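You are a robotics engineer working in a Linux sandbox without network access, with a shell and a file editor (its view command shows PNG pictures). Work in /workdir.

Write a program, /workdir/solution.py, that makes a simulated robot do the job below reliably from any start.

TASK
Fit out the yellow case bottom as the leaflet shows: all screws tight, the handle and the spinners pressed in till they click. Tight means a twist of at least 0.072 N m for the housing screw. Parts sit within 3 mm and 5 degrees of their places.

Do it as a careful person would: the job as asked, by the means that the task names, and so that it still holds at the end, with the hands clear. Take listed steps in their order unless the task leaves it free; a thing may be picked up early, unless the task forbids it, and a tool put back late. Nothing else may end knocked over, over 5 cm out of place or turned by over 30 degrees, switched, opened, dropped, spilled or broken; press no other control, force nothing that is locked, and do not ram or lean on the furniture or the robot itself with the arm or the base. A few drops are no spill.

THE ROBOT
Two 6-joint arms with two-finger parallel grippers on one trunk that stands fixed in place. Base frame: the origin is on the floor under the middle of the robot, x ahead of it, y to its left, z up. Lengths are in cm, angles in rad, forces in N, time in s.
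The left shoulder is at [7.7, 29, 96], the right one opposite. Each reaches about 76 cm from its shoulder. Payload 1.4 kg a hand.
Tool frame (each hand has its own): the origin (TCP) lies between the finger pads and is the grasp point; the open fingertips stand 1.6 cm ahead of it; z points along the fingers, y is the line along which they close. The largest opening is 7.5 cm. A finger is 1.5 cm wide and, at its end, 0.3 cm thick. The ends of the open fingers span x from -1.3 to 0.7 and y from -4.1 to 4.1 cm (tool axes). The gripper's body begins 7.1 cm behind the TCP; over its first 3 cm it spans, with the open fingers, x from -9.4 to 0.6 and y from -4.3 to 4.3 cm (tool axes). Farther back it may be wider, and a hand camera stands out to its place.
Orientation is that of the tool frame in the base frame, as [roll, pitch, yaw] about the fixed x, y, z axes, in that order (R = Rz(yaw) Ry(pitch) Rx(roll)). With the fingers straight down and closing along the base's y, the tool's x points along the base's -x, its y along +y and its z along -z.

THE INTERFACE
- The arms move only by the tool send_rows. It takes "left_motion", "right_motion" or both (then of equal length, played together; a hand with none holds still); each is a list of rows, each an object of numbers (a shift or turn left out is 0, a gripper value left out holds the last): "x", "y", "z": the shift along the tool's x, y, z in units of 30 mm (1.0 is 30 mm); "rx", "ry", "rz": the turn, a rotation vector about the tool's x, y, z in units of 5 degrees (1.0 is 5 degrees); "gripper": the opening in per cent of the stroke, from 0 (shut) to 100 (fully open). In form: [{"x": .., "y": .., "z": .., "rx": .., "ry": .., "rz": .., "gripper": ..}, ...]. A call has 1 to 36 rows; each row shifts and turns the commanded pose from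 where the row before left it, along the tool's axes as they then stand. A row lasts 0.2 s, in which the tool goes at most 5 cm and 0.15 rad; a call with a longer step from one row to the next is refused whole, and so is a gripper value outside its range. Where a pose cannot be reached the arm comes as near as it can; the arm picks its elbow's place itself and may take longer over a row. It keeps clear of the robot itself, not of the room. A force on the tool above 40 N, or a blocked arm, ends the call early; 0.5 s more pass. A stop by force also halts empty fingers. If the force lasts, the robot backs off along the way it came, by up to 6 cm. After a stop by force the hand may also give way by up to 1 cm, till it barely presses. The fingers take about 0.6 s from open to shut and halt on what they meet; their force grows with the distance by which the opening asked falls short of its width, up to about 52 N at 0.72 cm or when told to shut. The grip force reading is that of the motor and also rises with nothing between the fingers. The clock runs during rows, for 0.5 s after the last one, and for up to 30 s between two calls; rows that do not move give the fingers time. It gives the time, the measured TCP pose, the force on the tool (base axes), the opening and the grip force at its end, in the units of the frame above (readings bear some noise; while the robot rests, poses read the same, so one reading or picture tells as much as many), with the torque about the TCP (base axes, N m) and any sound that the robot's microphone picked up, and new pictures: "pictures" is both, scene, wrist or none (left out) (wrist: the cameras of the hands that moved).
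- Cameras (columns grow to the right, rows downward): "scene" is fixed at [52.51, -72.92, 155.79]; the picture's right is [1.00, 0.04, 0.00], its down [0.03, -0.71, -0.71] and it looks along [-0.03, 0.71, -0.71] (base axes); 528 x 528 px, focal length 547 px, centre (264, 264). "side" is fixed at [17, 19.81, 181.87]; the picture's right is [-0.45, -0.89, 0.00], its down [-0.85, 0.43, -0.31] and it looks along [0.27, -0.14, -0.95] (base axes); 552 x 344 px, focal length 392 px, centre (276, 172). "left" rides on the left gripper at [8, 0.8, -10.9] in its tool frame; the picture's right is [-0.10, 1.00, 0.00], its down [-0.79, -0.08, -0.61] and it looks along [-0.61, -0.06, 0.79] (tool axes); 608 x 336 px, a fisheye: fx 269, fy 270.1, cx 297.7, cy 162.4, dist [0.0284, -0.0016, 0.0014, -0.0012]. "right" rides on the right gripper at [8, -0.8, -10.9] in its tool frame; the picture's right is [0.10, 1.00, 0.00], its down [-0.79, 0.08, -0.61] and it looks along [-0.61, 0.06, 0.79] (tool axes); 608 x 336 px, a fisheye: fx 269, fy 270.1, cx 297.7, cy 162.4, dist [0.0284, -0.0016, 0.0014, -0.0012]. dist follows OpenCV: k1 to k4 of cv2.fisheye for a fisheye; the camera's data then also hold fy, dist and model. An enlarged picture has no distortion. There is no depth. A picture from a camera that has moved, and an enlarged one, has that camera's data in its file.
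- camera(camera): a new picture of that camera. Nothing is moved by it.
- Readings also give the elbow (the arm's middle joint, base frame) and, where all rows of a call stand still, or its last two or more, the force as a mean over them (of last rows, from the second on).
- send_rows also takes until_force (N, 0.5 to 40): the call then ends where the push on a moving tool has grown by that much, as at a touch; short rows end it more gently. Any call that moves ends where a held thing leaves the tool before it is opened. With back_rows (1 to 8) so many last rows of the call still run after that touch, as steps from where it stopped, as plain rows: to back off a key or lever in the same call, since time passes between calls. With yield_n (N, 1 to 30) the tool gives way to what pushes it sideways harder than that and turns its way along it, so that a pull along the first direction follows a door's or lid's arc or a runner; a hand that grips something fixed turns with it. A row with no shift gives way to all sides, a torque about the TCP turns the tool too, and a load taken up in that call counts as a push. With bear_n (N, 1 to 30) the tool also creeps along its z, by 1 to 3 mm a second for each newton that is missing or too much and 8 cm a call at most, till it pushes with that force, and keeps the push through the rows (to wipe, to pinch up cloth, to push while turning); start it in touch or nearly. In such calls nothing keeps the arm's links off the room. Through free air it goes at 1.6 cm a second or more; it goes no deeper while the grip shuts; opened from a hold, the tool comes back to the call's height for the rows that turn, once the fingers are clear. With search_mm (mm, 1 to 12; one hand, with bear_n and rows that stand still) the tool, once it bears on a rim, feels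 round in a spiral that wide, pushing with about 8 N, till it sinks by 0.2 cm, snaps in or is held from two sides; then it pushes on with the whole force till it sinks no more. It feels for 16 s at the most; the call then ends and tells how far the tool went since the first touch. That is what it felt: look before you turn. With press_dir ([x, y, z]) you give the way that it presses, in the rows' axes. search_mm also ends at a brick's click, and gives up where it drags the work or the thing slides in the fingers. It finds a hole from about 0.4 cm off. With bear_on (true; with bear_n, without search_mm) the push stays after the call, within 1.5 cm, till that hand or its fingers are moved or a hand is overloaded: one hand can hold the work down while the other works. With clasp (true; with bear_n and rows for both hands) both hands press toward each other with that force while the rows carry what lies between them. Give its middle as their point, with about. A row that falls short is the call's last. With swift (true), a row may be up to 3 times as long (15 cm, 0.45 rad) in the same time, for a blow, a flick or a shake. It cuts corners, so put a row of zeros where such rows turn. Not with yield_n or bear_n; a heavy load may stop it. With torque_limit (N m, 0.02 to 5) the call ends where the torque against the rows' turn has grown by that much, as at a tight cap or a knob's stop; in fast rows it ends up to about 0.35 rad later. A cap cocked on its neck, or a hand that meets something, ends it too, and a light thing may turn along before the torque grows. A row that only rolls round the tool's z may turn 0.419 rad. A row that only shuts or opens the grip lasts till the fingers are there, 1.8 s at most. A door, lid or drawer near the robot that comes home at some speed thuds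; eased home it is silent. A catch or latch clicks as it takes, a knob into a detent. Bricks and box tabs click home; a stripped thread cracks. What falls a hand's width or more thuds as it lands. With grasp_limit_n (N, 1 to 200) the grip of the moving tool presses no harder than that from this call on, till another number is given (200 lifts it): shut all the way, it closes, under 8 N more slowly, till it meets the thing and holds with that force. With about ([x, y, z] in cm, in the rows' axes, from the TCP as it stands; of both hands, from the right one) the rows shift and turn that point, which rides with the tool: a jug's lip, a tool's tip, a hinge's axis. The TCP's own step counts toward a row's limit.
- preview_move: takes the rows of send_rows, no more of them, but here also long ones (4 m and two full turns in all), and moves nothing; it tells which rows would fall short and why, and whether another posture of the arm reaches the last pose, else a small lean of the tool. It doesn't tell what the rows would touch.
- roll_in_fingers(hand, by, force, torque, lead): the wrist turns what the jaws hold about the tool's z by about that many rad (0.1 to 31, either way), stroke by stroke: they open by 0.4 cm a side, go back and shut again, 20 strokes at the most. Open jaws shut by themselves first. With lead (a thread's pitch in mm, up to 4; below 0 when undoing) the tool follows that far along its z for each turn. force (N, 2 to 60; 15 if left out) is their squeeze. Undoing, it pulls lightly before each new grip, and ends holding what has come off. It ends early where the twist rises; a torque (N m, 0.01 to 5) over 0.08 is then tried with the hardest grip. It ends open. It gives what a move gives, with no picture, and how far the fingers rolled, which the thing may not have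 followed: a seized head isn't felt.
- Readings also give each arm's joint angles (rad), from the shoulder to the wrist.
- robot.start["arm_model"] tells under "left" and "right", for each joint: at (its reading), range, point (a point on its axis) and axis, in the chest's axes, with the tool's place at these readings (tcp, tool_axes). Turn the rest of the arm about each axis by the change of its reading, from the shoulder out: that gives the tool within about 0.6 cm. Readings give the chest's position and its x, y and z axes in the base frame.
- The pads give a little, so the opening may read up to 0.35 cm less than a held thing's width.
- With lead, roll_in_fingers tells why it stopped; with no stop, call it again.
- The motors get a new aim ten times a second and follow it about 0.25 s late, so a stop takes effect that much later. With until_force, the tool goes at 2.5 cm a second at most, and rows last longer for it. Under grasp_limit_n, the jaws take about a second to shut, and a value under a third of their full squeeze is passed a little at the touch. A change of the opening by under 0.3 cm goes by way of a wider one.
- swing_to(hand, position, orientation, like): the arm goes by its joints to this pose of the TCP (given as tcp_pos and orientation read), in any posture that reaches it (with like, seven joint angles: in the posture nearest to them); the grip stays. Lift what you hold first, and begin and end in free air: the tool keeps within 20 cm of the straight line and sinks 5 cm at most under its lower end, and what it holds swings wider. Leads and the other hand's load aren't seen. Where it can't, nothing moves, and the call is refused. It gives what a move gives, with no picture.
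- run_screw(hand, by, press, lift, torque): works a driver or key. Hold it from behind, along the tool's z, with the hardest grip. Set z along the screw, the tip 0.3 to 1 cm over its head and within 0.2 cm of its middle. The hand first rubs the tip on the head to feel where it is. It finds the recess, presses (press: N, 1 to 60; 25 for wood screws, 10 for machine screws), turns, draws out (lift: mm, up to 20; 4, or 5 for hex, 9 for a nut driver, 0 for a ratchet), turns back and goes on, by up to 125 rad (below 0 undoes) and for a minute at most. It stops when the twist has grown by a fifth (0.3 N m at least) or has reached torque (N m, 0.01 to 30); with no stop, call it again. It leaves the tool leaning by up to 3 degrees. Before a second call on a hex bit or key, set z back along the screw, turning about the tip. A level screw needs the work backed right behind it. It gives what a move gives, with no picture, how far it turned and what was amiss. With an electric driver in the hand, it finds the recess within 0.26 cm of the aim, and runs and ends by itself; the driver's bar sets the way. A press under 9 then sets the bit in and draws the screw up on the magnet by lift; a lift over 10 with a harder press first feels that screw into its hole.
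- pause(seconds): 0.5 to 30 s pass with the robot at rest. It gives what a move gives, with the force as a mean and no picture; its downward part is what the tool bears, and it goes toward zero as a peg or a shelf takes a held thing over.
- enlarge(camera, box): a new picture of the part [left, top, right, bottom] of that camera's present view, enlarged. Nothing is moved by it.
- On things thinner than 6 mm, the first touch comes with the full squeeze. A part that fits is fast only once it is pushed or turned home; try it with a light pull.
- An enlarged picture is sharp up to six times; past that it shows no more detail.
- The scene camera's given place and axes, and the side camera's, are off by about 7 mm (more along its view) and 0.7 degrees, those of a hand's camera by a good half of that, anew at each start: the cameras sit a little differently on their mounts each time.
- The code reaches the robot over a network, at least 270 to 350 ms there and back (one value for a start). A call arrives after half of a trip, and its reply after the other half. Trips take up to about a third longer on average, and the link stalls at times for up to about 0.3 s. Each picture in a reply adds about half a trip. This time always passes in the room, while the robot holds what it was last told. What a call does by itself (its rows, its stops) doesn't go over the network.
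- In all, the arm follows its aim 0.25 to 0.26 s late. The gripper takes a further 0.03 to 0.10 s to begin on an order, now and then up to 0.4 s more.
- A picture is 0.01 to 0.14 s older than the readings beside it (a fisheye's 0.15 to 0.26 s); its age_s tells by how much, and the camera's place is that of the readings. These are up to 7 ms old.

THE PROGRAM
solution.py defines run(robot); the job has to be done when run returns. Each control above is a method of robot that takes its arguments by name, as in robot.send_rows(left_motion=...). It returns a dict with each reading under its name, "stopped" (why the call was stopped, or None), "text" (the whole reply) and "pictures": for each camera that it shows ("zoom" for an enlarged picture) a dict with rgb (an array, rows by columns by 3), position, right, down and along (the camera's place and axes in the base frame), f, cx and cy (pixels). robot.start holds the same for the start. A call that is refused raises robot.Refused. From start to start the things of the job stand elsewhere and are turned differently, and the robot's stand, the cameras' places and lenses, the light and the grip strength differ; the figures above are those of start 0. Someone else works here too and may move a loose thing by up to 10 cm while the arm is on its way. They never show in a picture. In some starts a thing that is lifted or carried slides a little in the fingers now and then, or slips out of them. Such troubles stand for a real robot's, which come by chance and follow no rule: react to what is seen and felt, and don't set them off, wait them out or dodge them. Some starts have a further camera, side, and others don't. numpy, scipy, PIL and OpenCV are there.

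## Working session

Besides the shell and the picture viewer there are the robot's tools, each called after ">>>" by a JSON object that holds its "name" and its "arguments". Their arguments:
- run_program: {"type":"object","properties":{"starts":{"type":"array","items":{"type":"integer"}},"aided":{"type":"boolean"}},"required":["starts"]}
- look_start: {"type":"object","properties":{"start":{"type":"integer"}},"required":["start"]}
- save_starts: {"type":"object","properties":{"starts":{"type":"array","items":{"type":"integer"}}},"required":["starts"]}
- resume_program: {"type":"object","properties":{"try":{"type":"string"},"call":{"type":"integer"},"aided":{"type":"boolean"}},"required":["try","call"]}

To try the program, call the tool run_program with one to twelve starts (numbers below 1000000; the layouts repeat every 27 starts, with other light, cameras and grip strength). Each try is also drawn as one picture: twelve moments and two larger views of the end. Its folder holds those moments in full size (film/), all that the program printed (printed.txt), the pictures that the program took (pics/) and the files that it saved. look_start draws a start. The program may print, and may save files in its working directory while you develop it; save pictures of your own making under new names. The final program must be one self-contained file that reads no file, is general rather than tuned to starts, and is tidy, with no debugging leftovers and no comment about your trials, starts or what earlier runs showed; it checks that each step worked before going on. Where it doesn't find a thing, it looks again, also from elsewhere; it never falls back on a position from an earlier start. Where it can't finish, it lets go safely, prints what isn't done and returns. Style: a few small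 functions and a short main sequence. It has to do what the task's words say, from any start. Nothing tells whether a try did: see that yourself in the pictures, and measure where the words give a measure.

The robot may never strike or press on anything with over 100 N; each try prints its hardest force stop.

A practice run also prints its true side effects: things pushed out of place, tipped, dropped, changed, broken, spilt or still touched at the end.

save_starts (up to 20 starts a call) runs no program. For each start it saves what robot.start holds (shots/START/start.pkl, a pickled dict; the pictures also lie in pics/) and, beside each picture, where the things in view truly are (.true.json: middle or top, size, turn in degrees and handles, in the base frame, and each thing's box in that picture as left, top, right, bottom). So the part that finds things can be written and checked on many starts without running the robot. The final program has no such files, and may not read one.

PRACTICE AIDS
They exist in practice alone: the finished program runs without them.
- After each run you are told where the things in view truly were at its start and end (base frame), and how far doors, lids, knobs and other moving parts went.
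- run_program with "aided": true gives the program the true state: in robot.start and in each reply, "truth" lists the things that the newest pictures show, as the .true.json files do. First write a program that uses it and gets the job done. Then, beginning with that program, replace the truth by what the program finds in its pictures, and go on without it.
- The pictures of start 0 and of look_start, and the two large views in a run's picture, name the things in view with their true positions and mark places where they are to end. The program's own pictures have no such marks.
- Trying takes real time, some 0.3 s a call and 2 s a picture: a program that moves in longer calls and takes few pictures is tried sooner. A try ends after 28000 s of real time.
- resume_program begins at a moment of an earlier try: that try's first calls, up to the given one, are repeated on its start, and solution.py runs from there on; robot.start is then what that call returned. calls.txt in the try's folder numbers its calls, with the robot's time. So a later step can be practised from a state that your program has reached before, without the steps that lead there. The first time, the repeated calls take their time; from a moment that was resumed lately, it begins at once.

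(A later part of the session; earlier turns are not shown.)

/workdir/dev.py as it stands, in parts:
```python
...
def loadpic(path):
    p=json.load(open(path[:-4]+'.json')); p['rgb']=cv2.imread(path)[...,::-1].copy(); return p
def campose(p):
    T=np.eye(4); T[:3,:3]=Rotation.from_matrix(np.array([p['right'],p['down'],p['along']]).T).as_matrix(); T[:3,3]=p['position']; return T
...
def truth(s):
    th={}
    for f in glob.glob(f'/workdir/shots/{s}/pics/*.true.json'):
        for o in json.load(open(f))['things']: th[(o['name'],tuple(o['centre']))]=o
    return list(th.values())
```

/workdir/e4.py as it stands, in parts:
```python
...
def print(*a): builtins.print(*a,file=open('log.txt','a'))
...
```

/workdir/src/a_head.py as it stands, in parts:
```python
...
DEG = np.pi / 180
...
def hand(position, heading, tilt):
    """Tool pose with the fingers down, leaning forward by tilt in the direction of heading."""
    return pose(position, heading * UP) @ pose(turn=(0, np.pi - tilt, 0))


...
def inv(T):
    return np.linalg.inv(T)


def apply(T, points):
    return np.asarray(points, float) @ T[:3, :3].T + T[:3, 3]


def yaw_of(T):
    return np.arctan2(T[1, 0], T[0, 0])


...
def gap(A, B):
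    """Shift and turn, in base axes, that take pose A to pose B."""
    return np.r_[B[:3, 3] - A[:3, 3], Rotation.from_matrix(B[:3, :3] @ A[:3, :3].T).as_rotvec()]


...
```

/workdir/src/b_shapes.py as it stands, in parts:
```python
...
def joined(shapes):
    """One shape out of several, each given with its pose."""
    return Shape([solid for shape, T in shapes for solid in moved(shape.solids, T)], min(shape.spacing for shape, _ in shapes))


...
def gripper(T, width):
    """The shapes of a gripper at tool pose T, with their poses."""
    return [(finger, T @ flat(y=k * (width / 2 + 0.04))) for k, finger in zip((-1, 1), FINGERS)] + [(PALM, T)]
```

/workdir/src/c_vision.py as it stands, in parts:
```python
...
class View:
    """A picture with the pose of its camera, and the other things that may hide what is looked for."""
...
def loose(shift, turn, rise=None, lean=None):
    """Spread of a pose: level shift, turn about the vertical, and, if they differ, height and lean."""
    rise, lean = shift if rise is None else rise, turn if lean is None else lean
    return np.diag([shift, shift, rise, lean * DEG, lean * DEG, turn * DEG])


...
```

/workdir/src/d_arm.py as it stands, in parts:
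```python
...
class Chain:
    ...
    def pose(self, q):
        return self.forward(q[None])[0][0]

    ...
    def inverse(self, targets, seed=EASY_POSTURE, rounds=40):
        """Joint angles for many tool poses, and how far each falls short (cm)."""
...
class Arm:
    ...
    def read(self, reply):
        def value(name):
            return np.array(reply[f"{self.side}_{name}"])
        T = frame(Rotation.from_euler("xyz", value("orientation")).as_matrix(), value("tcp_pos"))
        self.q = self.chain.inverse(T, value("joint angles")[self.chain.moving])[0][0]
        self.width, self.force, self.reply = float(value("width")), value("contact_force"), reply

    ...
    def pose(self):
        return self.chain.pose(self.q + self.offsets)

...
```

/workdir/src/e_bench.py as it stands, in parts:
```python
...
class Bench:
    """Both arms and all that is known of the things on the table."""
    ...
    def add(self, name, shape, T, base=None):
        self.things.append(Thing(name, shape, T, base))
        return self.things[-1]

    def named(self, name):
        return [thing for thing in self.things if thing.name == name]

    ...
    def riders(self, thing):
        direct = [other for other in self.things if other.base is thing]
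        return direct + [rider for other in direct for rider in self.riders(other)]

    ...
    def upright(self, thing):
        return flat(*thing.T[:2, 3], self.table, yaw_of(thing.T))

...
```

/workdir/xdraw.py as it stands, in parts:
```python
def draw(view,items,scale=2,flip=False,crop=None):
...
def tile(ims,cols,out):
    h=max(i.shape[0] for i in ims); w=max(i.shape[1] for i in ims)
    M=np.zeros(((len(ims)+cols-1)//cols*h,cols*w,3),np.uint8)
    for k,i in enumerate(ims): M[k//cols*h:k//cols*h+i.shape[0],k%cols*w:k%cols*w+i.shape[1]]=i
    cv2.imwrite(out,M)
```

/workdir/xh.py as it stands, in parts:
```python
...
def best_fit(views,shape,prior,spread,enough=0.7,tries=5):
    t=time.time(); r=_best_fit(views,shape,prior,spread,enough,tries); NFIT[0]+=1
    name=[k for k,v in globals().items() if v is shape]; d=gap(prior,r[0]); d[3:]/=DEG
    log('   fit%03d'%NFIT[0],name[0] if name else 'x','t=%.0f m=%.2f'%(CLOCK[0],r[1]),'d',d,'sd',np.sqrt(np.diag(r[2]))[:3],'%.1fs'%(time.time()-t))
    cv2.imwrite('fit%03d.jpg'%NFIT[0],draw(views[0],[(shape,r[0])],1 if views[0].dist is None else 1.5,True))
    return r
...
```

```bash
cd /workdir; cat src/e_bench.py
```

```text
# ---------------------------------------------------------------- the bench and what is on it

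class Thing:
    """A thing with its pose T, and the thing that it sits on or in (None: the table or a hand)."""

    def __init__(self, name, shape, T, base=None):
        self.name, self.shape, self.T, self.base = name, shape, T, base


def hand_points(width):
    """Points on the skin of a gripper, in its tool frame; the fingers' ends come first."""
    ends = [(x, k * (width / 2 + y), z) for k in (-1, 1) for z, thick in ((1.6, 0.25), (0.7, 0.4), (-0.2, 0.55), (-1, 0.7))
            for x in np.linspace(0.6, -0.6 - 0.85 * (1.6 - z), 3) for y in (0, thick)]
    blades = [(x, k * (width / 2 + y), z) for k in (-1, 1) for z, thick in ((-2.5, 1.3), (-4, 1.9), (-5.3, 2.4))
              for x in np.linspace(0.6, -0.6 - 0.85 * (1.6 - z), 3) for y in (0, thick)]
    body = box((0.6, -4.4, -9.4), (-4.5, -1.5, 1.5, 4.5), (-5.5, -10, -16))
    camera = np.array([8, 0, -10.9]) + box((-1.4, 1.4), (-2.1, 0, 2.1), (-2.6, 0.2)) @ pose(turn=(0, -0.66, 0))[:3, :3].T
    return np.array(ends), np.vstack([blades, body, camera])


class Bench:
    """Both arms and all that is known of the things on the table."""

    def __init__(self, robot):
        self.robot, self.things, self.table = robot, [], 74.0
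        self.arms = self.left, self.right = Arm(robot, "left"), Arm(robot, "right")

    def add(self, name, shape, T, base=None):
        self.things.append(Thing(name, shape, T, base))
        return self.things[-1]

    def named(self, name):
        return [thing for thing in self.things if thing.name == name]

    def bearers(self, thing):
        """The thing and all that it sits on, the lowest first."""
        return self.bearers(thing.base) + [thing] if thing else []

    def riders(self, thing):
        direct = [other for other in self.things if other.base is thing]
        return direct + [rider for other in direct for rider in self.riders(other)]

    def put(self, thing, T):
        """Note a new pose of a thing; what sits on it goes along."""
        change = T @ inv(thing.T)
        for other in [thing] + self.riders(thing):
            other.T = change @ other.T

    def turn_alike(self, thing, T):
        thing.T = T

    def upright(self, thing):
        return flat(*thing.T[:2, 3], self.table, yaw_of(thing.T))

    def clearance(self, points, without=()):
        """Least distance of each set of points from the table and the things."""
        least = points[..., 2] - self.table
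        for thing in self.things:
            if thing not in without:
                local, shape = apply(inv(thing.T), points), thing.shape
                near = np.all((local > shape.low - 4) & (local < shape.high + 4), axis=-1)
                beyond = np.maximum(shape.boxes[:, 0] - local[near, None], local[near, None] - shape.boxes[:, 1])
                distance = np.linalg.norm(np.maximum(beyond, 0), axis=2) + np.minimum(beyond.max(axis=2), 0)
                least[near] = np.minimum(least[near], distance.min(axis=1))
        return least.min(axis=-1)

    # ---- moving about

    def room(self, arm, poses):
        """Clearance of the hand and what it holds at each of the poses."""
        points = np.vstack(hand_points(arm.width))
        if arm.held:
            points = np.vstack([points, apply(arm.grip, arm.held.shape.points[::7])])
        return self.clearance(placed(poses, points), [arm.held])

    def park(self, arm):
        if not arm.parked:
            side = 1 if arm is self.left else -1
            self.travel(arm, raised(arm.pose, 4), make_way=False)
            self.travel(arm, hand((26, side * 42, 101), side * 0.5, 0), make_way=False)
            arm.swing(hand((26, side * 42, 101), side * 0.5, 0))
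            arm.parked = True

    def travel(self, arm, T, opening=None, make_way=True):
        """Go to T, up and over whatever is in the way, with the other arm stood aside."""
        if make_way:
            self.park(self.right if arm is self.left else self.left)
        here, aim = arm.pose, arm.aims(T)[0]
        needed = min(2.0, *(self.room(arm, np.array([here, T])) - 0.1))
        for top in min(here[2, 3], T[2, 3]) + np.arange(0, 30, 1.5):
            ends = [raised(end, max(0, top - end[2, 3])) for end in (here, T)]
            up, down = arm.aims(between(here, ends[0], 2)), arm.aims(between(T, ends[1], 2))[::-1]
            room = self.room(arm, arm.chain.forward(np.linspace(up[-1], down[0], 30) + arm.offsets)[0])
            if room.min() > needed and (room[3:-3].min() > 2.0 or np.linalg.norm(gap(here, T)[:2]) < 3):
                break
        aims = [*up] * int(ends[0][2, 3] > here[2, 3]) + [*down] * int(ends[1][2, 3] > T[2, 3]) + [aim] * 3
        arm.play(aims, opening, pace=0.6 if arm.held else 0.9)

    def viewpoint(self, arm, point, distance, turn=0.0, least_tilt=0):
        """The steepest pose in reach from which the hand camera sees a point just clear of the fingers."""
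        outward = point - arm.chain.points[0]
        heading, sight = np.arctan2(outward[1], outward[0]) + turn, arm.lens[:3, 3] + distance * unit(np.array([-0.45, 0, 1]))
        poses = np.array([hand(point, heading, tilt * DEG) @ pose(-sight) for tilt in range(least_tilt, 65, 5)])
        q, short = arm.chain.inverse(poses)
        return poses[np.argmin(short + (q[:, 2] < 0.45) + (self.room(arm, poses) < 3) * 5 + 0.01 * np.arange(len(poses)))]

    # ---- looking

    def look(self, arm, point=None, radius=None):
        picture, camera = arm.picture(point, radius)
        if arm.held:
            arm.held.T = arm.pose @ arm.grip
        view = View(picture, camera)
        view.gripper = gripper(arm.pose, arm.width)
        return view

    def measure(self, view, thing, prior, spread, enough=0.7, shape=None):
        """Fit a thing in a view, where the gripper and the other things may hide parts of it."""
        change, riders = prior @ inv(thing.T), self.riders(thing)
        view.others = view.gripper + [(other.shape, change @ other.T if other in riders else other.T) for other in self.things
                                      if other is not thing and not (shape and other in riders)]
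        return best_fit([view], shape or thing.shape, prior, spread, enough)


def placed(poses, points):
    return points @ poses[:, :3, :3].transpose(0, 2, 1) + poses[:, None, :3, 3]


def find_case(bench):
    """Roughly place the case from the room's cameras, with the arms out of the way if need be."""
    pictures = [bench.robot.start["pictures"]["scene"]]
    for _ in range(3):
        for picture in pictures:
            view = View(picture, camera_pose(picture))
            for guess in scan(view, CASE, flat(z=bench.table), (55, 0), 35, 2):
                T, match, _ = fit([view], CASE, guess, loose(2, 6, 1.5, 1))
                if match > 0.5:
                    return bench.add("case", CASE, flat(*T[:2, 3], bench.table, yaw_of(T) % np.pi - np.pi))
        for arm in bench.arms:
            bench.park(arm)
        pictures = [bench.robot.camera(camera=name)["pictures"][name] for name in ("scene", "left", "right")]
    raise Trouble("the case is not to be seen")


def measure_mount(arm, views):
    """Where the camera really sits on the hand, from the fingers in its pictures."""
    shapes = gripper(np.eye(4), arm.width)
    for view in views:
        view.others = shapes[2:]
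    arm.mount = inv(best_fit(views, joined(shapes[:2]), np.eye(4), seen_from(arm.lens[:3, 3], np.eye(4), 0.4, 0.4), 0.6)[0])


def solve_offsets(bench, case, sightings):
    """Joint offsets of both arms and the pose of the case that agree best with all sightings of it."""
    start = np.r_[case.T[:3, 3], yaw_of(case.T)]

    def misses(x):
        out = [x[:12] / (1.5 * DEG), (x[12:] - start) / (2, 2, 1, 2 * DEG)]
        for arm, q, seen, whiten in sightings:
            offsets = x[:6] if arm is bench.left else x[6:12]
            out.append(whiten @ gap(arm.chain.pose(q + offsets) @ seen, flat(*x[12:])))
        return np.concatenate(out)
    x = least_squares(misses, np.r_[bench.left.offsets, bench.right.offsets, start], loss="soft_l1", f_scale=2, x_scale="jac").x
    bench.left.offsets, bench.right.offsets, bench.table, case.T = x[:6], x[6:12], x[14], flat(*x[12:])


def calibrate(bench, case):
    """Each hand camera looks at the case from several sides, to learn how far the readings are off."""
    sightings = []
    for arm, end in ((bench.left, -1), (bench.right, 1)):
        tour = [((end * 4, 0), 34, 0, 0), ((end * 9, -4), 24, 0.5, 0), ((end * 9, 3), 24, -0.5, 10),
                ((0, 0), 24, 0, 35), ((end * 6, -3), 22, end * 0.9, 20), ((-end * 4, -2), 24, -end * 0.3, 20)]
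        for stop, (spot, distance, turn, tilt) in enumerate(tour):
            goal, first = bench.viewpoint(arm, apply(case.T, (*spot, DECK)), distance, turn, tilt), stop == 0
            if first:
                bench.park(bench.right if arm is bench.left else bench.left)
                arm.swing(goal)
            else:
                bench.travel(arm, goal)
            picture, camera = arm.picture()
            if first:
                measure_mount(arm, [View(picture, inv(arm.pose @ arm.mount) @ camera)])
                camera = arm.pose @ arm.mount @ inv(arm.chain.pose(arm.q)) @ camera_pose(picture)
            view = View(picture, camera, gripper(arm.pose, arm.width))
            T, match, covariance = best_fit([view], CASE, case.T, seen_from(view.eye, case.T, *((1.5, 3) if first else (0.6, 1))), 0.66, 10)
            if match > 0.6:
                slack = arm.chain.jacobian(arm.q) * PLAY
                slack[:3] += np.cross(slack[3:].T, T[:3, 3] - arm.pose[:3, 3]).T
                noise = 4 * covariance + slack @ slack.T + loose(0.03, 0.05) ** 2
                sightings.append((arm, arm.q, inv(arm.pose) @ T, inv(np.linalg.cholesky(noise))))
                solve_offsets(bench, case, sightings)
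        if sum(sighting[0] is arm for sighting in sightings) < 3:
            raise Trouble(f"the {arm.side} hand's camera doesn't make out the case")


def spot(bench, view, shape, middle, radius, wanted, without=(), rest=None):
    """Up to so many poses at which a view shows a shape lying on the table, other than where known things are."""
    view.others = view.gripper + [(thing.shape, thing.T) for thing in bench.things if thing not in without]
    guesses = scan(view, shape, flat(z=bench.table) if rest is None else rest, middle, radius, 3 + 3 * wanted)
    fits, found = [fit([view], shape, guess, loose(1, 8, 0.3, 0.5)) for guess in guesses], []
    for T, match, _ in sorted(fits, key=lambda result: -result[1]):
        if len(found) < wanted and match > 0.72 and view.share_shown(shape, T) > 0.75:
            found.append(T)
            view.others.append((shape, T))
    return found


STOCK = {"housing": (HOUSING, 4, None, None, []), "handle": (HANDLE, 1, None, None, []),
         "screw rack": (SCREW_RACK, 1, "screw", SCREW, SCREW_SLOTS), "bush rack": (BUSH_RACK, 1, "bush", BUSH, BUSH_SLOTS),
         "spinner rack": (SPINNER_RACK, 1, "spinner", SPINNER, SPINNER_SLOTS), "screwdriver": (DRIVER, 1, None, None, [])}


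def survey(bench):
    """Look over the table, from place to place, till all the things are found."""
    def missing():
        return {name: entry[1] - len(bench.named(name)) for name, entry in STOCK.items() if entry[1] > len(bench.named(name))}
    for x, y in ((44, -28), (60, -32), (45, 28), (63, 33), (70, 42), (50, 45), (42, 5), (44, -42), (68, -42), (72, 25), (66, -20)):
        arm, middle = bench.left if y > 0 else bench.right, np.array([x, y, bench.table])
        if set(missing()) - {"screwdriver"}:
            bench.travel(arm, bench.viewpoint(arm, middle, 34), WIDE)
            view = bench.look(arm)
            for name, wanted in missing().items():
                shape, _, part, part_shape, slots = STOCK[name]
                for T in spot(bench, view, joined([(shape, np.eye(4))] + [(part_shape, slot) for slot in slots]), middle, 28, wanted):
                    thing = bench.add(name, shape, T)
                    for slot in slots:
                        bench.add(part, part_shape, T @ slot, thing)
                    bench.put(thing, bench.upright(thing))
                    log('found', name, T[:3, 3], yaw_of(T) / DEG)  #L
    if set(missing()) - {"screwdriver"}:
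        raise Trouble(f"not found on the table: {missing()}")
```

```bash
cd /workdir; cat src/f_plan.py src/g_act.py; cat xh.py; cat e10.py; cat mk.sh
```

```text
# ---------------------------------------------------------------- planning how a part gets to its place

class Hold:
    """A way to hold a part: where the pads meet it, how far the fingers reach below that, their heading and gap."""

    def __init__(self, point, drop, heading, width, cost=0.0):
        self.point, self.drop, self.heading, self.width, self.cost = np.array(point), drop, heading * DEG, width, cost
        self.opening = min(WIDE, width + 1.5)

    def tool(self, tilt):
        """The tool's pose in the part's axes."""
        back = self.drop * np.tan(tilt)
        ahead = (min(self.drop / np.tan(tilt + 1e-6), 1.2 / np.cos(tilt) - back) - back) / 2
        return flat(*self.point, self.heading) @ hand((-ahead, 0, -self.drop), 0, tilt) @ pose((-0.6, 0, -1.6))


class Spot:
    """A place for a part: its pose in the axes of the thing that bears it, and how deep it goes in there."""

    def __init__(self, base, local, depth=0.0):
        self.base, self.local, self.depth = base, local, depth

    @property
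    def T(self):
        return self.local if self.base is None else self.base.T @ self.local


HOLDS = {"housing": [Hold((BORE_X, 0, 1.6), 0.75, k * 90, 4.5) for k in (-1, 1)] + [Hold((1.2, 0, 1.5), 0.7, k, 5.6, 0.3) for k in (0, 180)]
         + [Hold((BORE_X, -k * 1.7, 1.8), 0.6, k * 90, 4.5, 0.4) for k in (-1, 1)],
         "handle": [Hold((x, 0, 2.8), 1.0, 0, 2.4, -0.1 * x) for x in (0, -1.5, -3)],
         "screw": [Hold((0, 0, 0.2), 0.35, 0, 0.9)],
         "bush": [Hold((0, 0, 0.25), 0.2, 0, 2.6)],
         "spinner": [Hold((1.6, 0, 3.6), 2.0, k, 5.0) for k in (-90, 90)] + [Hold((1.0, 0, 3.8), 1.5, k, 4.3) for k in (0, 180)]}
LIKE_TURNS = {"housing": 1, "handle": 2, "screw": 18, "bush": 18, "spinner": 1}
TILTS = np.arange(0, 58, 3) * DEG


def strain(bench, arm, poses, opening, without):
    """How awkward each tool pose is for an arm; infinite where it is out of reach or too near anything."""
    outward = poses[:, :2, 3] - arm.chain.points[0][:2]
    askew = 1 - np.sum(unit(outward) * np.c_[poses[:, 1, 1], -poses[:, 0, 1]], axis=1)
    wrist = np.linalg.norm(outward - 17 * poses[:, :2, 2], axis=1)
    costs, index = np.full(len(poses), np.inf), np.flatnonzero((askew < 1.4) & (wrist < 60))
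    q, short = arm.chain.inverse(poses[index], rounds=12)
    margin = np.minimum(q - arm.chain.limits[0], arm.chain.limits[1] - q).min(axis=1)
    ok = (short < 0.02) & (margin > 0.12) & (q[:, 2] > 0.3)
    if ok.any():
        index = index[ok]
        ends, body = (bench.clearance(placed(poses[index], points), without) for points in hand_points(opening))
        cost = (np.arccos(-0.999999 * poses[index, 2, 2]) / 0.9) ** 4 + 0.1 / (q[ok, 2] - 0.25) + 0.03 / margin[ok] + 0.1 * askew[index]
        costs[index] = np.where((ends > 0.02) & (body > 0.4), cost + 0.3 * (ends < 0.1) + 0.3 / np.maximum(body, 0.1) ** 2, np.inf)
    return costs


def reaches(bench, name, T, without):
    """For each arm, hold and tilt: the least strain of having a part at T, and the tool pose that gives it."""
    turns = [T @ flat(yaw=2 * np.pi * k / LIKE_TURNS[name]) for k in range(LIKE_TURNS[name])]
    table = {}
    for hold in HOLDS[name]:
        poses = np.array([turn @ tool for tool in map(hold.tool, TILTS) for turn in turns])
        for arm in bench.arms:
            costs = strain(bench, arm, poses, hold.opening, without).reshape(len(TILTS), -1) + hold.cost
            table.update({(arm, hold, k): (row.min(), turns[row.argmin()]) for k, row in enumerate(costs) if row.min() < np.inf})
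    return table


def hop_cost(start, end):
    """The cheapest way to carry a part between two poses in one grasp, given their tables of reaches."""
    return min(((1 + start[way][0] + end[way][0], way) for way in start if way in end), key=lambda pair: pair[0], default=(np.inf, None))


def plan(bench, parts, goal, stands):
    """The first hop of the cheapest way for one of the parts to the goal: part, arm, hold, tilt, spot, and both poses."""
    name, spots = parts[0].name, [goal] + stands
    tables = [reaches(bench, name, spot.T, [part for part in parts if part.base is spot.base is not None
                                            and np.linalg.norm(gap(part.T, spot.T)[:3]) < 1.5]) for spot in spots]
    links = np.array([[hop_cost(start, end)[0] for end in tables] for start in tables])
    onward = np.r_[0, np.full(len(stands), np.inf)]
    for _ in range(4):
        onward = np.minimum(onward, (links + onward).min(axis=1))
    best = (np.inf,)
    for part in parts:
        start = reaches(bench, name, part.T, [part])
        for spot, table, rest in zip(spots, tables, onward):
            cost, way = hop_cost(start, table)
            if cost + rest < best[0]:
                best = (cost + rest, part, way, start[way][1], spot, table[way][1])
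    if best[0] == np.inf:
        raise Trouble(f"no way to bring a {name} to its place")
    _, part, (arm, hold, k), start, spot, end = best
    bench.turn_alike(part, start)
    log('plan', name, part.T[:3, 3], '->', end[:3, 3], 'goal' if spot is goal else 'stand', arm.side, 'tilt', TILTS[k] / DEG,  #L
        'headings', wrap(yaw_of(start) + hold.heading) / DEG, wrap(yaw_of(end) + hold.heading) / DEG, 'cost %.2f' % best[0])  #L
    return part, arm, hold, TILTS[k], spot, inv(spot.T) @ end


# ---------------------------------------------------------------- picking and placing

SQUEEZE = {"housing": 40, "handle": 40, "screw": 30, "bush": 25, "spinner": 40}


def sight(bench, arm, thing, point):
    """Measure afresh where a thing is, and all that it sits on, in a picture round a point."""
    root, *upper = bench.bearers(thing)
    view = bench.look(arm, point, 7)
    whole = joined([(other.shape, inv(root.T) @ other.T) for other in [root] + bench.riders(root)]) if "rack" in root.name else None
    T, match, _ = bench.measure(view, root, bench.upright(root), loose(0.5, 2, 0.3, 0.4), 0.6, whole)
    if match < 0.45:
        raise Trouble(f"the {root.name} isn't where it was")
    bench.put(root, T)
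    for other in upper:
        close = bench.look(arm, point, 2.5) if other.name in ("screw", "bush") else view
        T, match, _ = bench.measure(close, other, other.T, loose(0.12, 1.5, 0.03, 0.3), 0.5)
        if match > 0.4:
            bench.put(other, T)
    return view


def sight_held(bench, arm, view=None):
    """Measure how the held part lies between the pads."""
    part = arm.held
    view = view or bench.look(arm, arm.pose[:3, 3], max(2.5, np.ptp(part.shape.points, axis=0).max() * 0.8))
    spread = np.kron(np.eye(2), arm.pose[:3, :3]) @ np.diag([0.15, 0.08, 0.15, 0.7 * DEG, 2.5 * DEG, 0.7 * DEG])
    T, match, _ = bench.measure(view, part, arm.pose @ arm.grip, spread, 0.6)
    log('    held', part.name, 'change in tool', gap(arm.grip, inv(arm.pose) @ T) * [1, 1, 1, 57, 57, 57], 'w', arm.width)  #L
    if match > 0.4:
        part.T, arm.grip = T, inv(arm.pose) @ T


def pick(bench, arm, part, hold, tilt):
    grasp = hold.tool(tilt)
    bench.travel(arm, raised(part.T @ grasp, 3.5), hold.opening)
    sight(bench, arm, part, apply(part.T, hold.point))
    arm.glide(raised(part.T @ grasp, 1))
    sight(bench, arm, part, apply(part.T, hold.point))
    arm.settle(part.T @ grasp, 0.12)
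    arm.set_fingers(0, SQUEEZE[part.name])
    log('   closed', arm.width, gap(part.T @ grasp, arm.pose) * [1, 1, 1, 57, 57, 57], arm.reply[arm.side + '_grip_force'])  #L
    if abs(arm.width - hold.width) > 0.45:
        arm.set_fingers(hold.opening)
        raise Trouble(f"the {part.name} isn't between the fingers")
    sight(bench, arm, part, apply(part.T, hold.point))
    arm.held, arm.grip, part.base = part, inv(arm.pose) @ part.T, None
    log('   grip vs plan (tool axes)', gap(inv(grasp), arm.grip) * [1, 1, 1, 57, 57, 57])  #L
    arm.shift(raised(arm.pose, 2.5))
    sight_held(bench, arm)


def hover(bench, arm, spot, turn):
    """Bring the held part over a spot and measure both; gives the tool pose that would seat it."""
    def seat():
        return spot.T @ turn @ inv(arm.grip)
    bench.travel(arm, raised(seat(), spot.depth + 2))
    arm.glide(raised(seat(), spot.depth + 1))
    if spot.base:
        sight(bench, arm, spot.base, spot.T[:3, 3])
    sight_held(bench, arm)
    return seat()


def peck(arm, T, at, within, beyond):
    """From just above, come down on T and a little beyond, if nothing is in the way."""
    line = arm.fall_line()[0]
    arm.settle(nudged(T, np.r_[-0.5 * line, 0, 0, 0]), within, np.c_[np.eye(2), line[:2]])
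    arm.sink(arm.pose[2, 3] - T[2, 3] + beyond, at)


def release(bench, arm, spot, opening):
    arm.bear(arm.pose, [(0, 0, 0)] * 3, None, 0.8)
    arm.held.T, arm.held.base, arm.held = arm.pose @ arm.grip, spot.base, None
    arm.set_fingers(opening)
    arm.shift(raised(arm.pose, 2.5))


import pickle, time, os
np.set_printoptions(precision=2, suppress=True, linewidth=220)
def log(*a):
    with open('log.txt','a') as f: print(*a,file=f)
NFIT=[0]; CLOCK=[0]
_best_fit=best_fit
def best_fit(views,shape,prior,spread,enough=0.7,tries=5):
    t=time.time(); r=_best_fit(views,shape,prior,spread,enough,tries); NFIT[0]+=1
    name=[k for k,v in globals().items() if v is shape]; d=gap(prior,r[0]); d[3:]/=DEG
    log('   fit%03d'%NFIT[0],name[0] if name else 'x','t=%.0f m=%.2f'%(CLOCK[0],r[1]),'d',d,'sd',np.sqrt(np.diag(r[2]))[:3],'%.1fs'%(time.time()-t))
    cv2.imwrite('fit%03d.jpg'%NFIT[0],draw(views[0],[(shape,r[0])],1 if views[0].dist is None else 1.5,True))
    return r
_read=Arm.read
def read(self,reply):
    _read(self,reply); CLOCK[0]=reply.get('t',0)
    if reply.get('stopped'): log('   STOPPED',reply['t'],reply['stopped'])
    extra=[l for l in reply['text'].split('\n') if not l.startswith(('left','right','chest','t:'))] if reply.get('t',0)>0 else []
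    if any(extra) and not reply.get('stopped'): log('   TEXT',reply['t'],extra)
Arm.read=read
_picture=Arm.picture
def picture(self,*a):
    P=self.pose; p,c=_picture(self,*a); d=np.linalg.norm(gap(P,self.pose)[:3])
    if d>0.1: log('   MOVED since reading %.2f'%d,p.get('age_s'))
    return p,c
Arm.picture=picture
class Counted:
    def __init__(s,robot,n=0): s.r,s.n=robot,n; s.start=robot.start; s.Refused=robot.Refused
    def __getattr__(s,name):
        def call(*a,**k):
            s.n+=1; return getattr(s.r,name)(*a,**k)
        return call
SHAPES={k:v for k,v in globals().items() if isinstance(v,Shape)}
def checkpoint(bench,tag,**extra):
    th=bench.things; ix=lambda t:None if t is None else th.index(t)
    d=dict(table=bench.table,things=[(t.name,[k for k,v in SHAPES.items() if v is t.shape][0],t.T,ix(t.base),{k:v for k,v in t.__dict__.items() if k not in('name','shape','T','base')}) for t in th],
           arms=[({k:v for k,v in a.__dict__.items() if k not in('robot','held','reply','chain','fisheye')},ix(a.held)) for a in bench.arms],n=bench.robot.n,extra=extra,nfit=NFIT[0],
           start={k:(v if k!='pictures' else {c:{**p,'rgb':np.zeros((1,1,3),np.uint8),'shape':p['rgb'].shape} for c,p in v.items()}) for k,v in START[0].items() if k not in('text','truth')})
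    pickle.dump(d,open(f'ck_{tag}.pkl','wb')); log('CHECKPOINT',tag,'call',bench.robot.n,'t',CLOCK[0])
START=[None]
def begin(robot):
    if 'CK' not in globals():
        START[0]=robot.start; return Bench(Counted(robot))
    import base64,zlib; d=pickle.loads(zlib.decompress(base64.b64decode(CK))); r=Counted(robot,d['n']); START[0]=r.start=d['start']
    for p in r.start['pictures'].values(): p['rgb']=np.zeros(p['shape'],np.uint8)
    r.start['text']=''; b=Bench(r); b.table=d['table']; NFIT[0]=d['nfit']
    for name,sh,T,base,rest in d['things']: b.add(name,SHAPES[sh],T).__dict__.update(rest)
    for t,row in zip(b.things,d['things']): t.base=None if row[3] is None else b.things[row[3]]
    for a,(dd,h) in zip(b.arms,d['arms']): a.__dict__.update(dd); a.held=None if h is None else b.things[h]
    return b
def tell_truth(bench,names):
    r=bench.robot.camera(camera='scene')
    for o in r.get('truth',[]):
        if any(n in o['name'] for n in names): log('   TRUTH',o['name'],o['centre'],o['yaw'],o['tilt'],o['foot_top_z'])
DD=np.array([1,1,1,57,57,57])
def snap(bench,arm,pt,r,name):
    p,c=arm.picture(pt,r); cv2.imwrite(name+'.png',p['rgb'][::-1,::-1,::-1]); pickle.dump((p,c,arm.pose,arm.width),open(name+'.pkl','wb'))
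def run(robot):
    bench=begin(robot); case=bench.named('case')[0]; bench.left.sag*=0
    h=min([t for t in bench.named('housing') if t.base],key=lambda t:t.T[0,3]); bench.put(h,case.T@POCKETS[3])
    goal=Spot(h,flat(HOLE_X,0,1.15),FLANGE)
    part,arm,hold,tilt,spot,turn=plan(bench,bench.named('screw'),goal,[])
    pick(bench,arm,part,hold,tilt); snap(bench,arm,part.T[:3,3],2,'s_lift'); checkpoint(bench,'picked')
    seat=hover(bench,arm,spot,turn); snap(bench,arm,part.T[:3,3],2.5,'s_hover'); checkpoint(bench,'hover')
    for k in range(3):
        peck(arm,raised(seat,FLANGE),spot.T[:3,3],0.06,0.5); log('rel seat',gap(seat,arm.pose)*DD); snap(bench,arm,spot.T[:3,3],2,f's_peck{k}')
        arm.bear(arm.pose,[(0,0,-3)]*6,spot.T[:3,3],0.7); log('rel seat',gap(seat,arm.pose)*DD); snap(bench,arm,spot.T[:3,3],2,f's_bear{k}'); checkpoint(bench,f'peck{k}')
        if k<2: arm.shift(raised(arm.pose,1.2)); sight_held(bench,arm)
    tell_truth(bench,['screw'])
#!/bin/bash
# ./mk.sh eN.py [checkpoint.pkl]
cd /workdir; cat src/*.py xdraw.py xh.py $1 > solution.py
if [ -n "$2" ]; then python3 -c "
import base64,zlib,pickle,sys
b=open('$2','rb').read(); print('resume at call',pickle.loads(b)['n'],file=sys.stderr); print('CK=%r'%base64.b64encode(zlib.compress(b)))" >> solution.py; fi
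python3 -m py_compile solution.py
```

```bash
cd /workdir; cat dev.py xdraw.py; ls runs/018_start13 runs/018_start13/pics | head -100; cat runs/018_start13/log.txt; ls pics | head -50
```

```text
import pickle,json,glob,sys,time
exec(''.join(open(f).read() for f in sorted(glob.glob('/workdir/src/*.py'))))
np.set_printoptions(precision=3,suppress=True,linewidth=200)
def loadpic(path):
    p=json.load(open(path[:-4]+'.json')); p['rgb']=cv2.imread(path)[...,::-1].copy(); return p
def campose(p):
    T=np.eye(4); T[:3,:3]=Rotation.from_matrix(np.array([p['right'],p['down'],p['along']]).T).as_matrix(); T[:3,3]=p['position']; return T
exec(open('/workdir/xdraw.py').read())
def truth(s):
    th={}
    for f in glob.glob(f'/workdir/shots/{s}/pics/*.true.json'):
        for o in json.load(open(f))['things']: th[(o['name'],tuple(o['centre']))]=o
    return list(th.values())


def draw(view,items,scale=2,flip=False,crop=None):
    im=cv2.resize(np.clip(view.rgb*1.3,0,255).astype(np.uint8)[...,::-1],None,fx=scale,fy=scale,interpolation=cv2.INTER_CUBIC).copy()
    for (shape,T),col in zip(items,[(0,0,255),(0,255,0),(255,0,255),(255,255,0)]*15):
        try: o=Outline(view,shape,T,5000)
        except Exception: continue
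        for u in view.project(apply(T,o.points)):
            c=np.round((u+0.5)*scale-0.5).astype(int); im[c[1]:c[1]+2,c[0]:c[0]+2]=col
    if crop: im=im[int(crop[1]*scale):int(crop[3]*scale),int(crop[0]*scale):int(crop[2]*scale)]
    return im[::-1,::-1].copy() if flip else im
def tile(ims,cols,out):
    h=max(i.shape[0] for i in ims); w=max(i.shape[1] for i in ims)
    M=np.zeros(((len(ims)+cols-1)//cols*h,cols*w,3),np.uint8)
    for k,i in enumerate(ims): M[k//cols*h:k//cols*h+i.shape[0],k%cols*w:k%cols*w+i.shape[1]]=i
    cv2.imwrite(out,M)
runs/018_start13:
calls.txt
ck_hover.pkl
ck_peck0.pkl
ck_picked.pkl
film
film.png
fit037.jpg
fit038.jpg
fit039.jpg
fit040.jpg
fit041.jpg
fit042.jpg
fit043.jpg
fit044.jpg
fit045.jpg
fit046.jpg
fit047.jpg
log.txt
pics
printed.txt
s_bear0.pkl
s_bear0.png
s_hover.pkl
s_hover.png
s_lift.pkl
s_lift.png
s_peck0.pkl
s_peck0.png
solution.py

runs/018_start13/pics:
138_zoom.json
138_zoom.png
140_zoom.json
140_zoom.png
141_zoom.json
141_zoom.png
143_zoom.json
143_zoom.png
144_zoom.json
144_zoom.png
148_zoom.json
148_zoom.png
149_zoom.json
149_zoom.png
151_zoom.json
151_zoom.png
152_zoom.json
152_zoom.png
156_zoom.json
156_zoom.png
157_zoom.json
157_zoom.png
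158_zoom.json
158_zoom.png
162_zoom.json
162_zoom.png
164_zoom.json
164_zoom.png
167_zoom.json
167_zoom.png
plan screw [ 39.17 -20.29  75.37] -> [50.09 12.37 79.91] goal left tilt 29.999999999999996 headings -54.523519115236724 -70.23731138355812 cost 1.67
   fit037 x t=241 m=0.69 d [ 0.44 -0.34  0.31 -0.36 -0.56 -0.35] sd [0.01 0.04 0.02] 0.2s
   fit038 SCREW t=241 m=0.66 d [ 0.05  0.22 -0.01 -0.01 -0.01 -0.03] sd [0.02 0.03 0.03] 0.1s
    glide [-0.19  0.07 -0.01  0.22  0.32 -0.01] sag [-0.  1. -1. -2.  1. -1.] F [-1.8  2.2 -1.4]
   fit039 x t=246 m=0.63 d [ 0.1  -0.45  0.28  0.3  -0.62  0.6 ] sd [0.02 0.05 0.02] 0.2s
   fit040 SCREW t=246 m=0.56 d [ 0.08  0.43 -0.03  0.   -0.01 -0.06] sd [0.02 0.04 0.03] 0.1s
    glide [ 0.08  0.    0.04 -0.39 -0.18  0.13] sag [ 0.  4. -6.  3.  1. -1.] F [-0.9  1.8  0.4]
   closed 0.79 [ 0.09  0.13  0.24 -0.22  0.07  0.18] 34.5
   fit041 x t=253 m=0.63 d [-0.16  0.09  0.34  0.15 -0.73  0.2 ] sd [0.02 0.05 0.02] 0.2s
   fit042 SCREW t=253 m=0.44 d [ 0.21 -0.14  0.03 -0.01  0.01 -0.02] sd [0.03 0.04 0.03] 0.5s
   grip vs plan (tool axes) [-0.01 -0.12  0.22 -0.14 -0.06  0.09]
    shift [ 0.14  0.09  0.09 -0.15  0.01  0.06] F [-1.8  2.6  0. ]
   MOVED since reading 0.13 0.202
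   fit043 SCREW t=257 m=0.27 d [-0.04  0.   -0.07  1.07  0.68 -0.01] sd [0.05 0.09 0.06] 0.5s
    held screw change in tool [ 0.06 -0.03  0.04 -0.06  1.26  0.05] w 0.79
CHECKPOINT picked call 122 t 257.0
    glide [-0.09  0.03 -0.1   0.    0.44 -0.03] sag [ 0.  3. -5.  0.  2. -1.] F [-1.4  0.4  0.3]
   MOVED since reading 0.11 0.191
   fit044 CASE t=267 m=0.70 d [-0.14  0.16  0.07  0.16 -0.13  0.2 ] sd [0.01 0.02 0.01] 0.3s
   fit045 HOUSING t=267 m=0.57 d [ 0.06 -0.02 -0.05  0.08  0.12  0.03] sd [0.01 0.02 0.01] 0.1s
   fit046 SCREW t=267 m=0.29 d [-0.02 -0.02 -0.02  0.97  0.3  -0.02] sd [0.03 0.11 0.06] 0.5s
    held screw change in tool [-0.   -0.03  0.02 -0.03  1.01  0.03] w 0.79
CHECKPOINT hover call 127 t 266.8
    glide [-0.1   0.07 -0.23  0.07  0.33  0.06] sag [ 1.  1. -5.  0.  2. -1.] F [-0.3  0.2 -0.2]
    glide [-0.03 -0.01 -0.06  0.06  0.37 -0.14] sag [ 1. -1. -2. -3.  2. -0.] F [-0.6  1.2  0.8]
    sink 0.94 [-0.18  0.13 -0.68  0.27  0.89  0.02] F [-1.3  0.9  3.9]
rel seat [-0.07  0.07  0.23  0.33  1.27 -0.12]
    bear (0, 0, -3) [-0.02 -0.02  0.02  0.07  0.13 -0.06] F [0.7 0.4 3. ] w 0.78
rel seat [-0.05  0.08  0.26  0.4   1.4  -0.17]
CHECKPOINT peck0 call 133 t 280.0
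    shift [ 0.3  -0.04  0.3  -0.29 -0.69  0.03] F [1.4 1.  0.5]
   fit047 SCREW t=282 m=0.26 d [-0.01  0.   -0.04  1.11  0.36 -0.02] sd [0.03 0.11 0.06] 0.7s
    held screw change in tool [ 0.03 -0.01  0.03 -0.03  1.16  0.02] w 0.78
   STOPPED 286.0 stopped in row 8 (left hand): the held thing left the tool; the commanded pose is now the measured one
drv.png
m.png
pl.png
sv.png
```

View /workdir/start0/pics/000_scene.png

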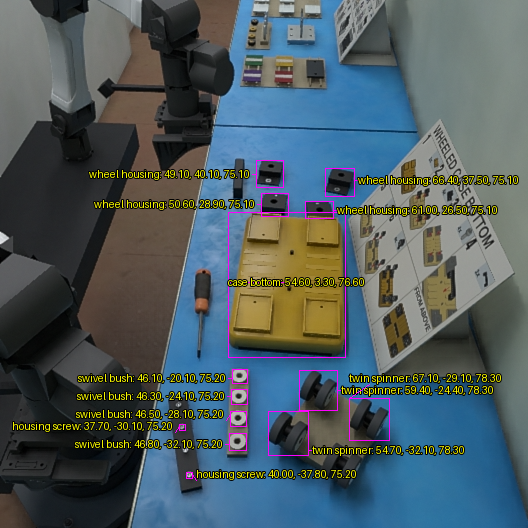

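```bash
cd /workdir; python3 mont.py pics/m.png 3 0.8 runs/018_start13/pics/{138,140,141,143,144,148}_zoom.png; cat mont.py; cat runs/018_start13/calls.txt | tail -30
```

```text
import cv2, numpy as np, sys
# usage: mont.py out cols scale files...
out=sys.argv[1]; cols=int(sys.argv[2]); sc=float(sys.argv[3]); fs=sys.argv[4:]
ims=[cv2.imread(f) for f in fs]
ims=[cv2.resize(i,None,fx=sc,fy=sc,interpolation=cv2.INTER_CUBIC if sc>1 else cv2.INTER_AREA) for i in ims]
h=max(i.shape[0] for i in ims); w=max(i.shape[1] for i in ims)
rows=(len(ims)+cols-1)//cols
M=np.zeros((rows*h,cols*w,3),np.uint8)
for k,i in enumerate(ims):
    cv2.putText(i,'/'.join(fs[k].split('/')[-3:])[-40:],(3,12),cv2.FONT_HERSHEY_SIMPLEX,0.4,(0,255,255),1)
    M[k//cols*h:k//cols*h+i.shape[0],k%cols*w:k%cols*w+i.shape[1]]=i
cv2.imwrite(out,M)
107 233.1 s send_rows
108 235.5 s send_rows
109 235.7 s enlarge
110 240.8 s send_rows
111 241.1 s enlarge
112 242.0 s enlarge
113 246.4 s send_rows
114 246.7 s enlarge
115 247.6 s enlarge
116 251.1 s send_rows
117 252.9 s send_rows
118 253.3 s enlarge
119 254.2 s enlarge
120 257.0 s send_rows
121 257.3 s enlarge
122 258.4 s enlarge
123 263.7 s send_rows
124 266.8 s send_rows
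125 267.1 s enlarge
126 268.1 s enlarge
127 269.2 s enlarge
128 272.4 s send_rows
129 275.4 s send_rows
130 277.4 s send_rows
131 277.8 s enlarge
132 280.0 s send_rows
133 280.3 s enlarge
134 282.5 s send_rows
135 282.8 s enlarge
136 286.0 s send_rows
```

View /workdir/pics/m.png

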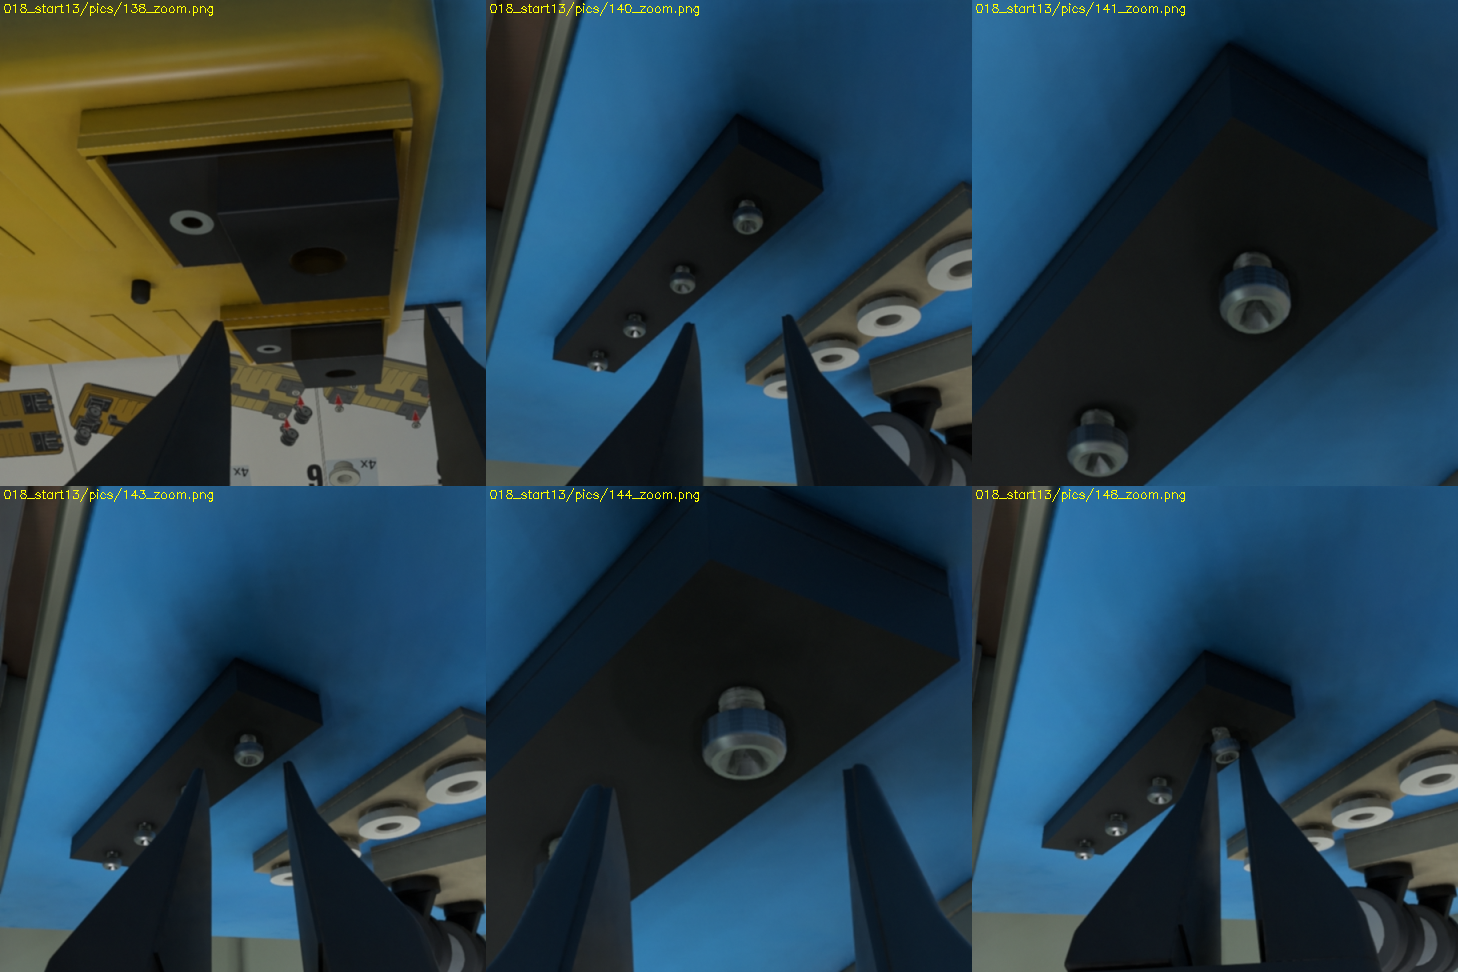

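```bash
cd /workdir; cat > off.py <<'EOF'
# offline replay helpers
exec(open('/workdir/dev.py').read())
def log(*a): print(*a)
SHAPES={k:v for k,v in globals().items() if isinstance(v,Shape)}
class R0: pass
def load_ck(path):
    d=pickle.load(open(path,'rb')); r=R0(); r.start=d['start']
    for p in r.start['pictures'].values(): p['rgb']=np.zeros(p['shape'],np.uint8)
    r.start['text']=''; b=Bench(r); b.table=d['table']
    for name,sh,T,base,rest in d['things']: b.add(name,SHAPES[sh],T).__dict__.update(rest)
    for t,row in zip(b.things,d['things']): t.base=None if row[3] is None else b.things[row[3]]
    for a,(dd,h) in zip(b.arms,d['arms']): a.__dict__.update(dd); a.held=None if h is None else b.things[h]
    return b
DD=np.array([1,1,1,57.3,57.3,57.3])
EOF
cat > t23.py <<'EOF'
exec(open('off.py').read())
b=load_ck('runs/013_start13/ck_housing3.pkl'); arm=b.left
rack=b.named('screw rack')[0]
print('table',b.table,'rack',rack.T[:3,3],yaw_of(rack.T)/DEG)
for o in truth(13):
    if 'screw' in o['name'] or 'case' in o['name']: print(o['name'],o['centre'],o['yaw'])
print(b.named('case')[0].T[:3,3])
ims=[]
whole=joined([(o.shape,inv(rack.T)@o.T) for o in [rack]+b.riders(rack)])
for n in (140,143,148):
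    p=loadpic(f'runs/018_start13/pics/{n}_zoom.png')
    T=hand((0,0,0),-54.5*DEG,30*DEG); 
    q=arm.q
    T[:3,3]=np.array(p['position'])-T[:3,:3]@arm.lens[:3,3]
    for _ in range(3):
        q=arm.chain.inverse(T)[0][0]-arm.offsets; Tr=arm.chain.pose(q); T[:3,3]+=np.array(p['position'])-apply(Tr,arm.lens[:3,3])
    arm.q=q; cam=arm.pose@arm.mount@inv(Tr)@campose(p)
    v=View(p,cam,gripper(arm.pose,2.4 if n<148 else .79))
    pickle.dump((p,cam,arm.pose,2.4 if n<148 else .79),open(f'/tmp/v{n}.pkl','wb'))
    r=best_fit([v],whole,b.upright(rack),loose(.5,2,.3,.4),.6); print(n,r[1],gap(rack.T,r[0])*DD)
    ims.append(draw(v,[(whole,r[0])],1))
    ims.append((v.tones[...,[2,1,3]]*255).astype(np.uint8))
tile(ims[0::2]+ims[1::2],3,'pics/m.png')
EOF
python3 t23.py
```

```text
table 73.81562219028822 rack [ 38.702 -26.267  73.816] 85.4764808847633
case bottom [55.7, 1.4, 76.6] -92.0
housing screw [38.4, -20.9, 75.2] -97.0
housing screw [37.9, -24.9, 75.2] -97.0
housing screw [37.5, -28.8, 75.2] -97.0
housing screw [37.0, -32.8, 75.2] -97.0
[56.238  2.933 73.965]
140 0.6433333333333333 [ 0.45  -0.566  0.285  0.123 -0.692 -0.063]
143 0.6222222222222222 [ 0.538 -0.655  0.292  0.126 -0.593  0.125]
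148 0.6255555555555555 [ 0.39  -0.602  0.347  0.012 -0.706  0.352]
```

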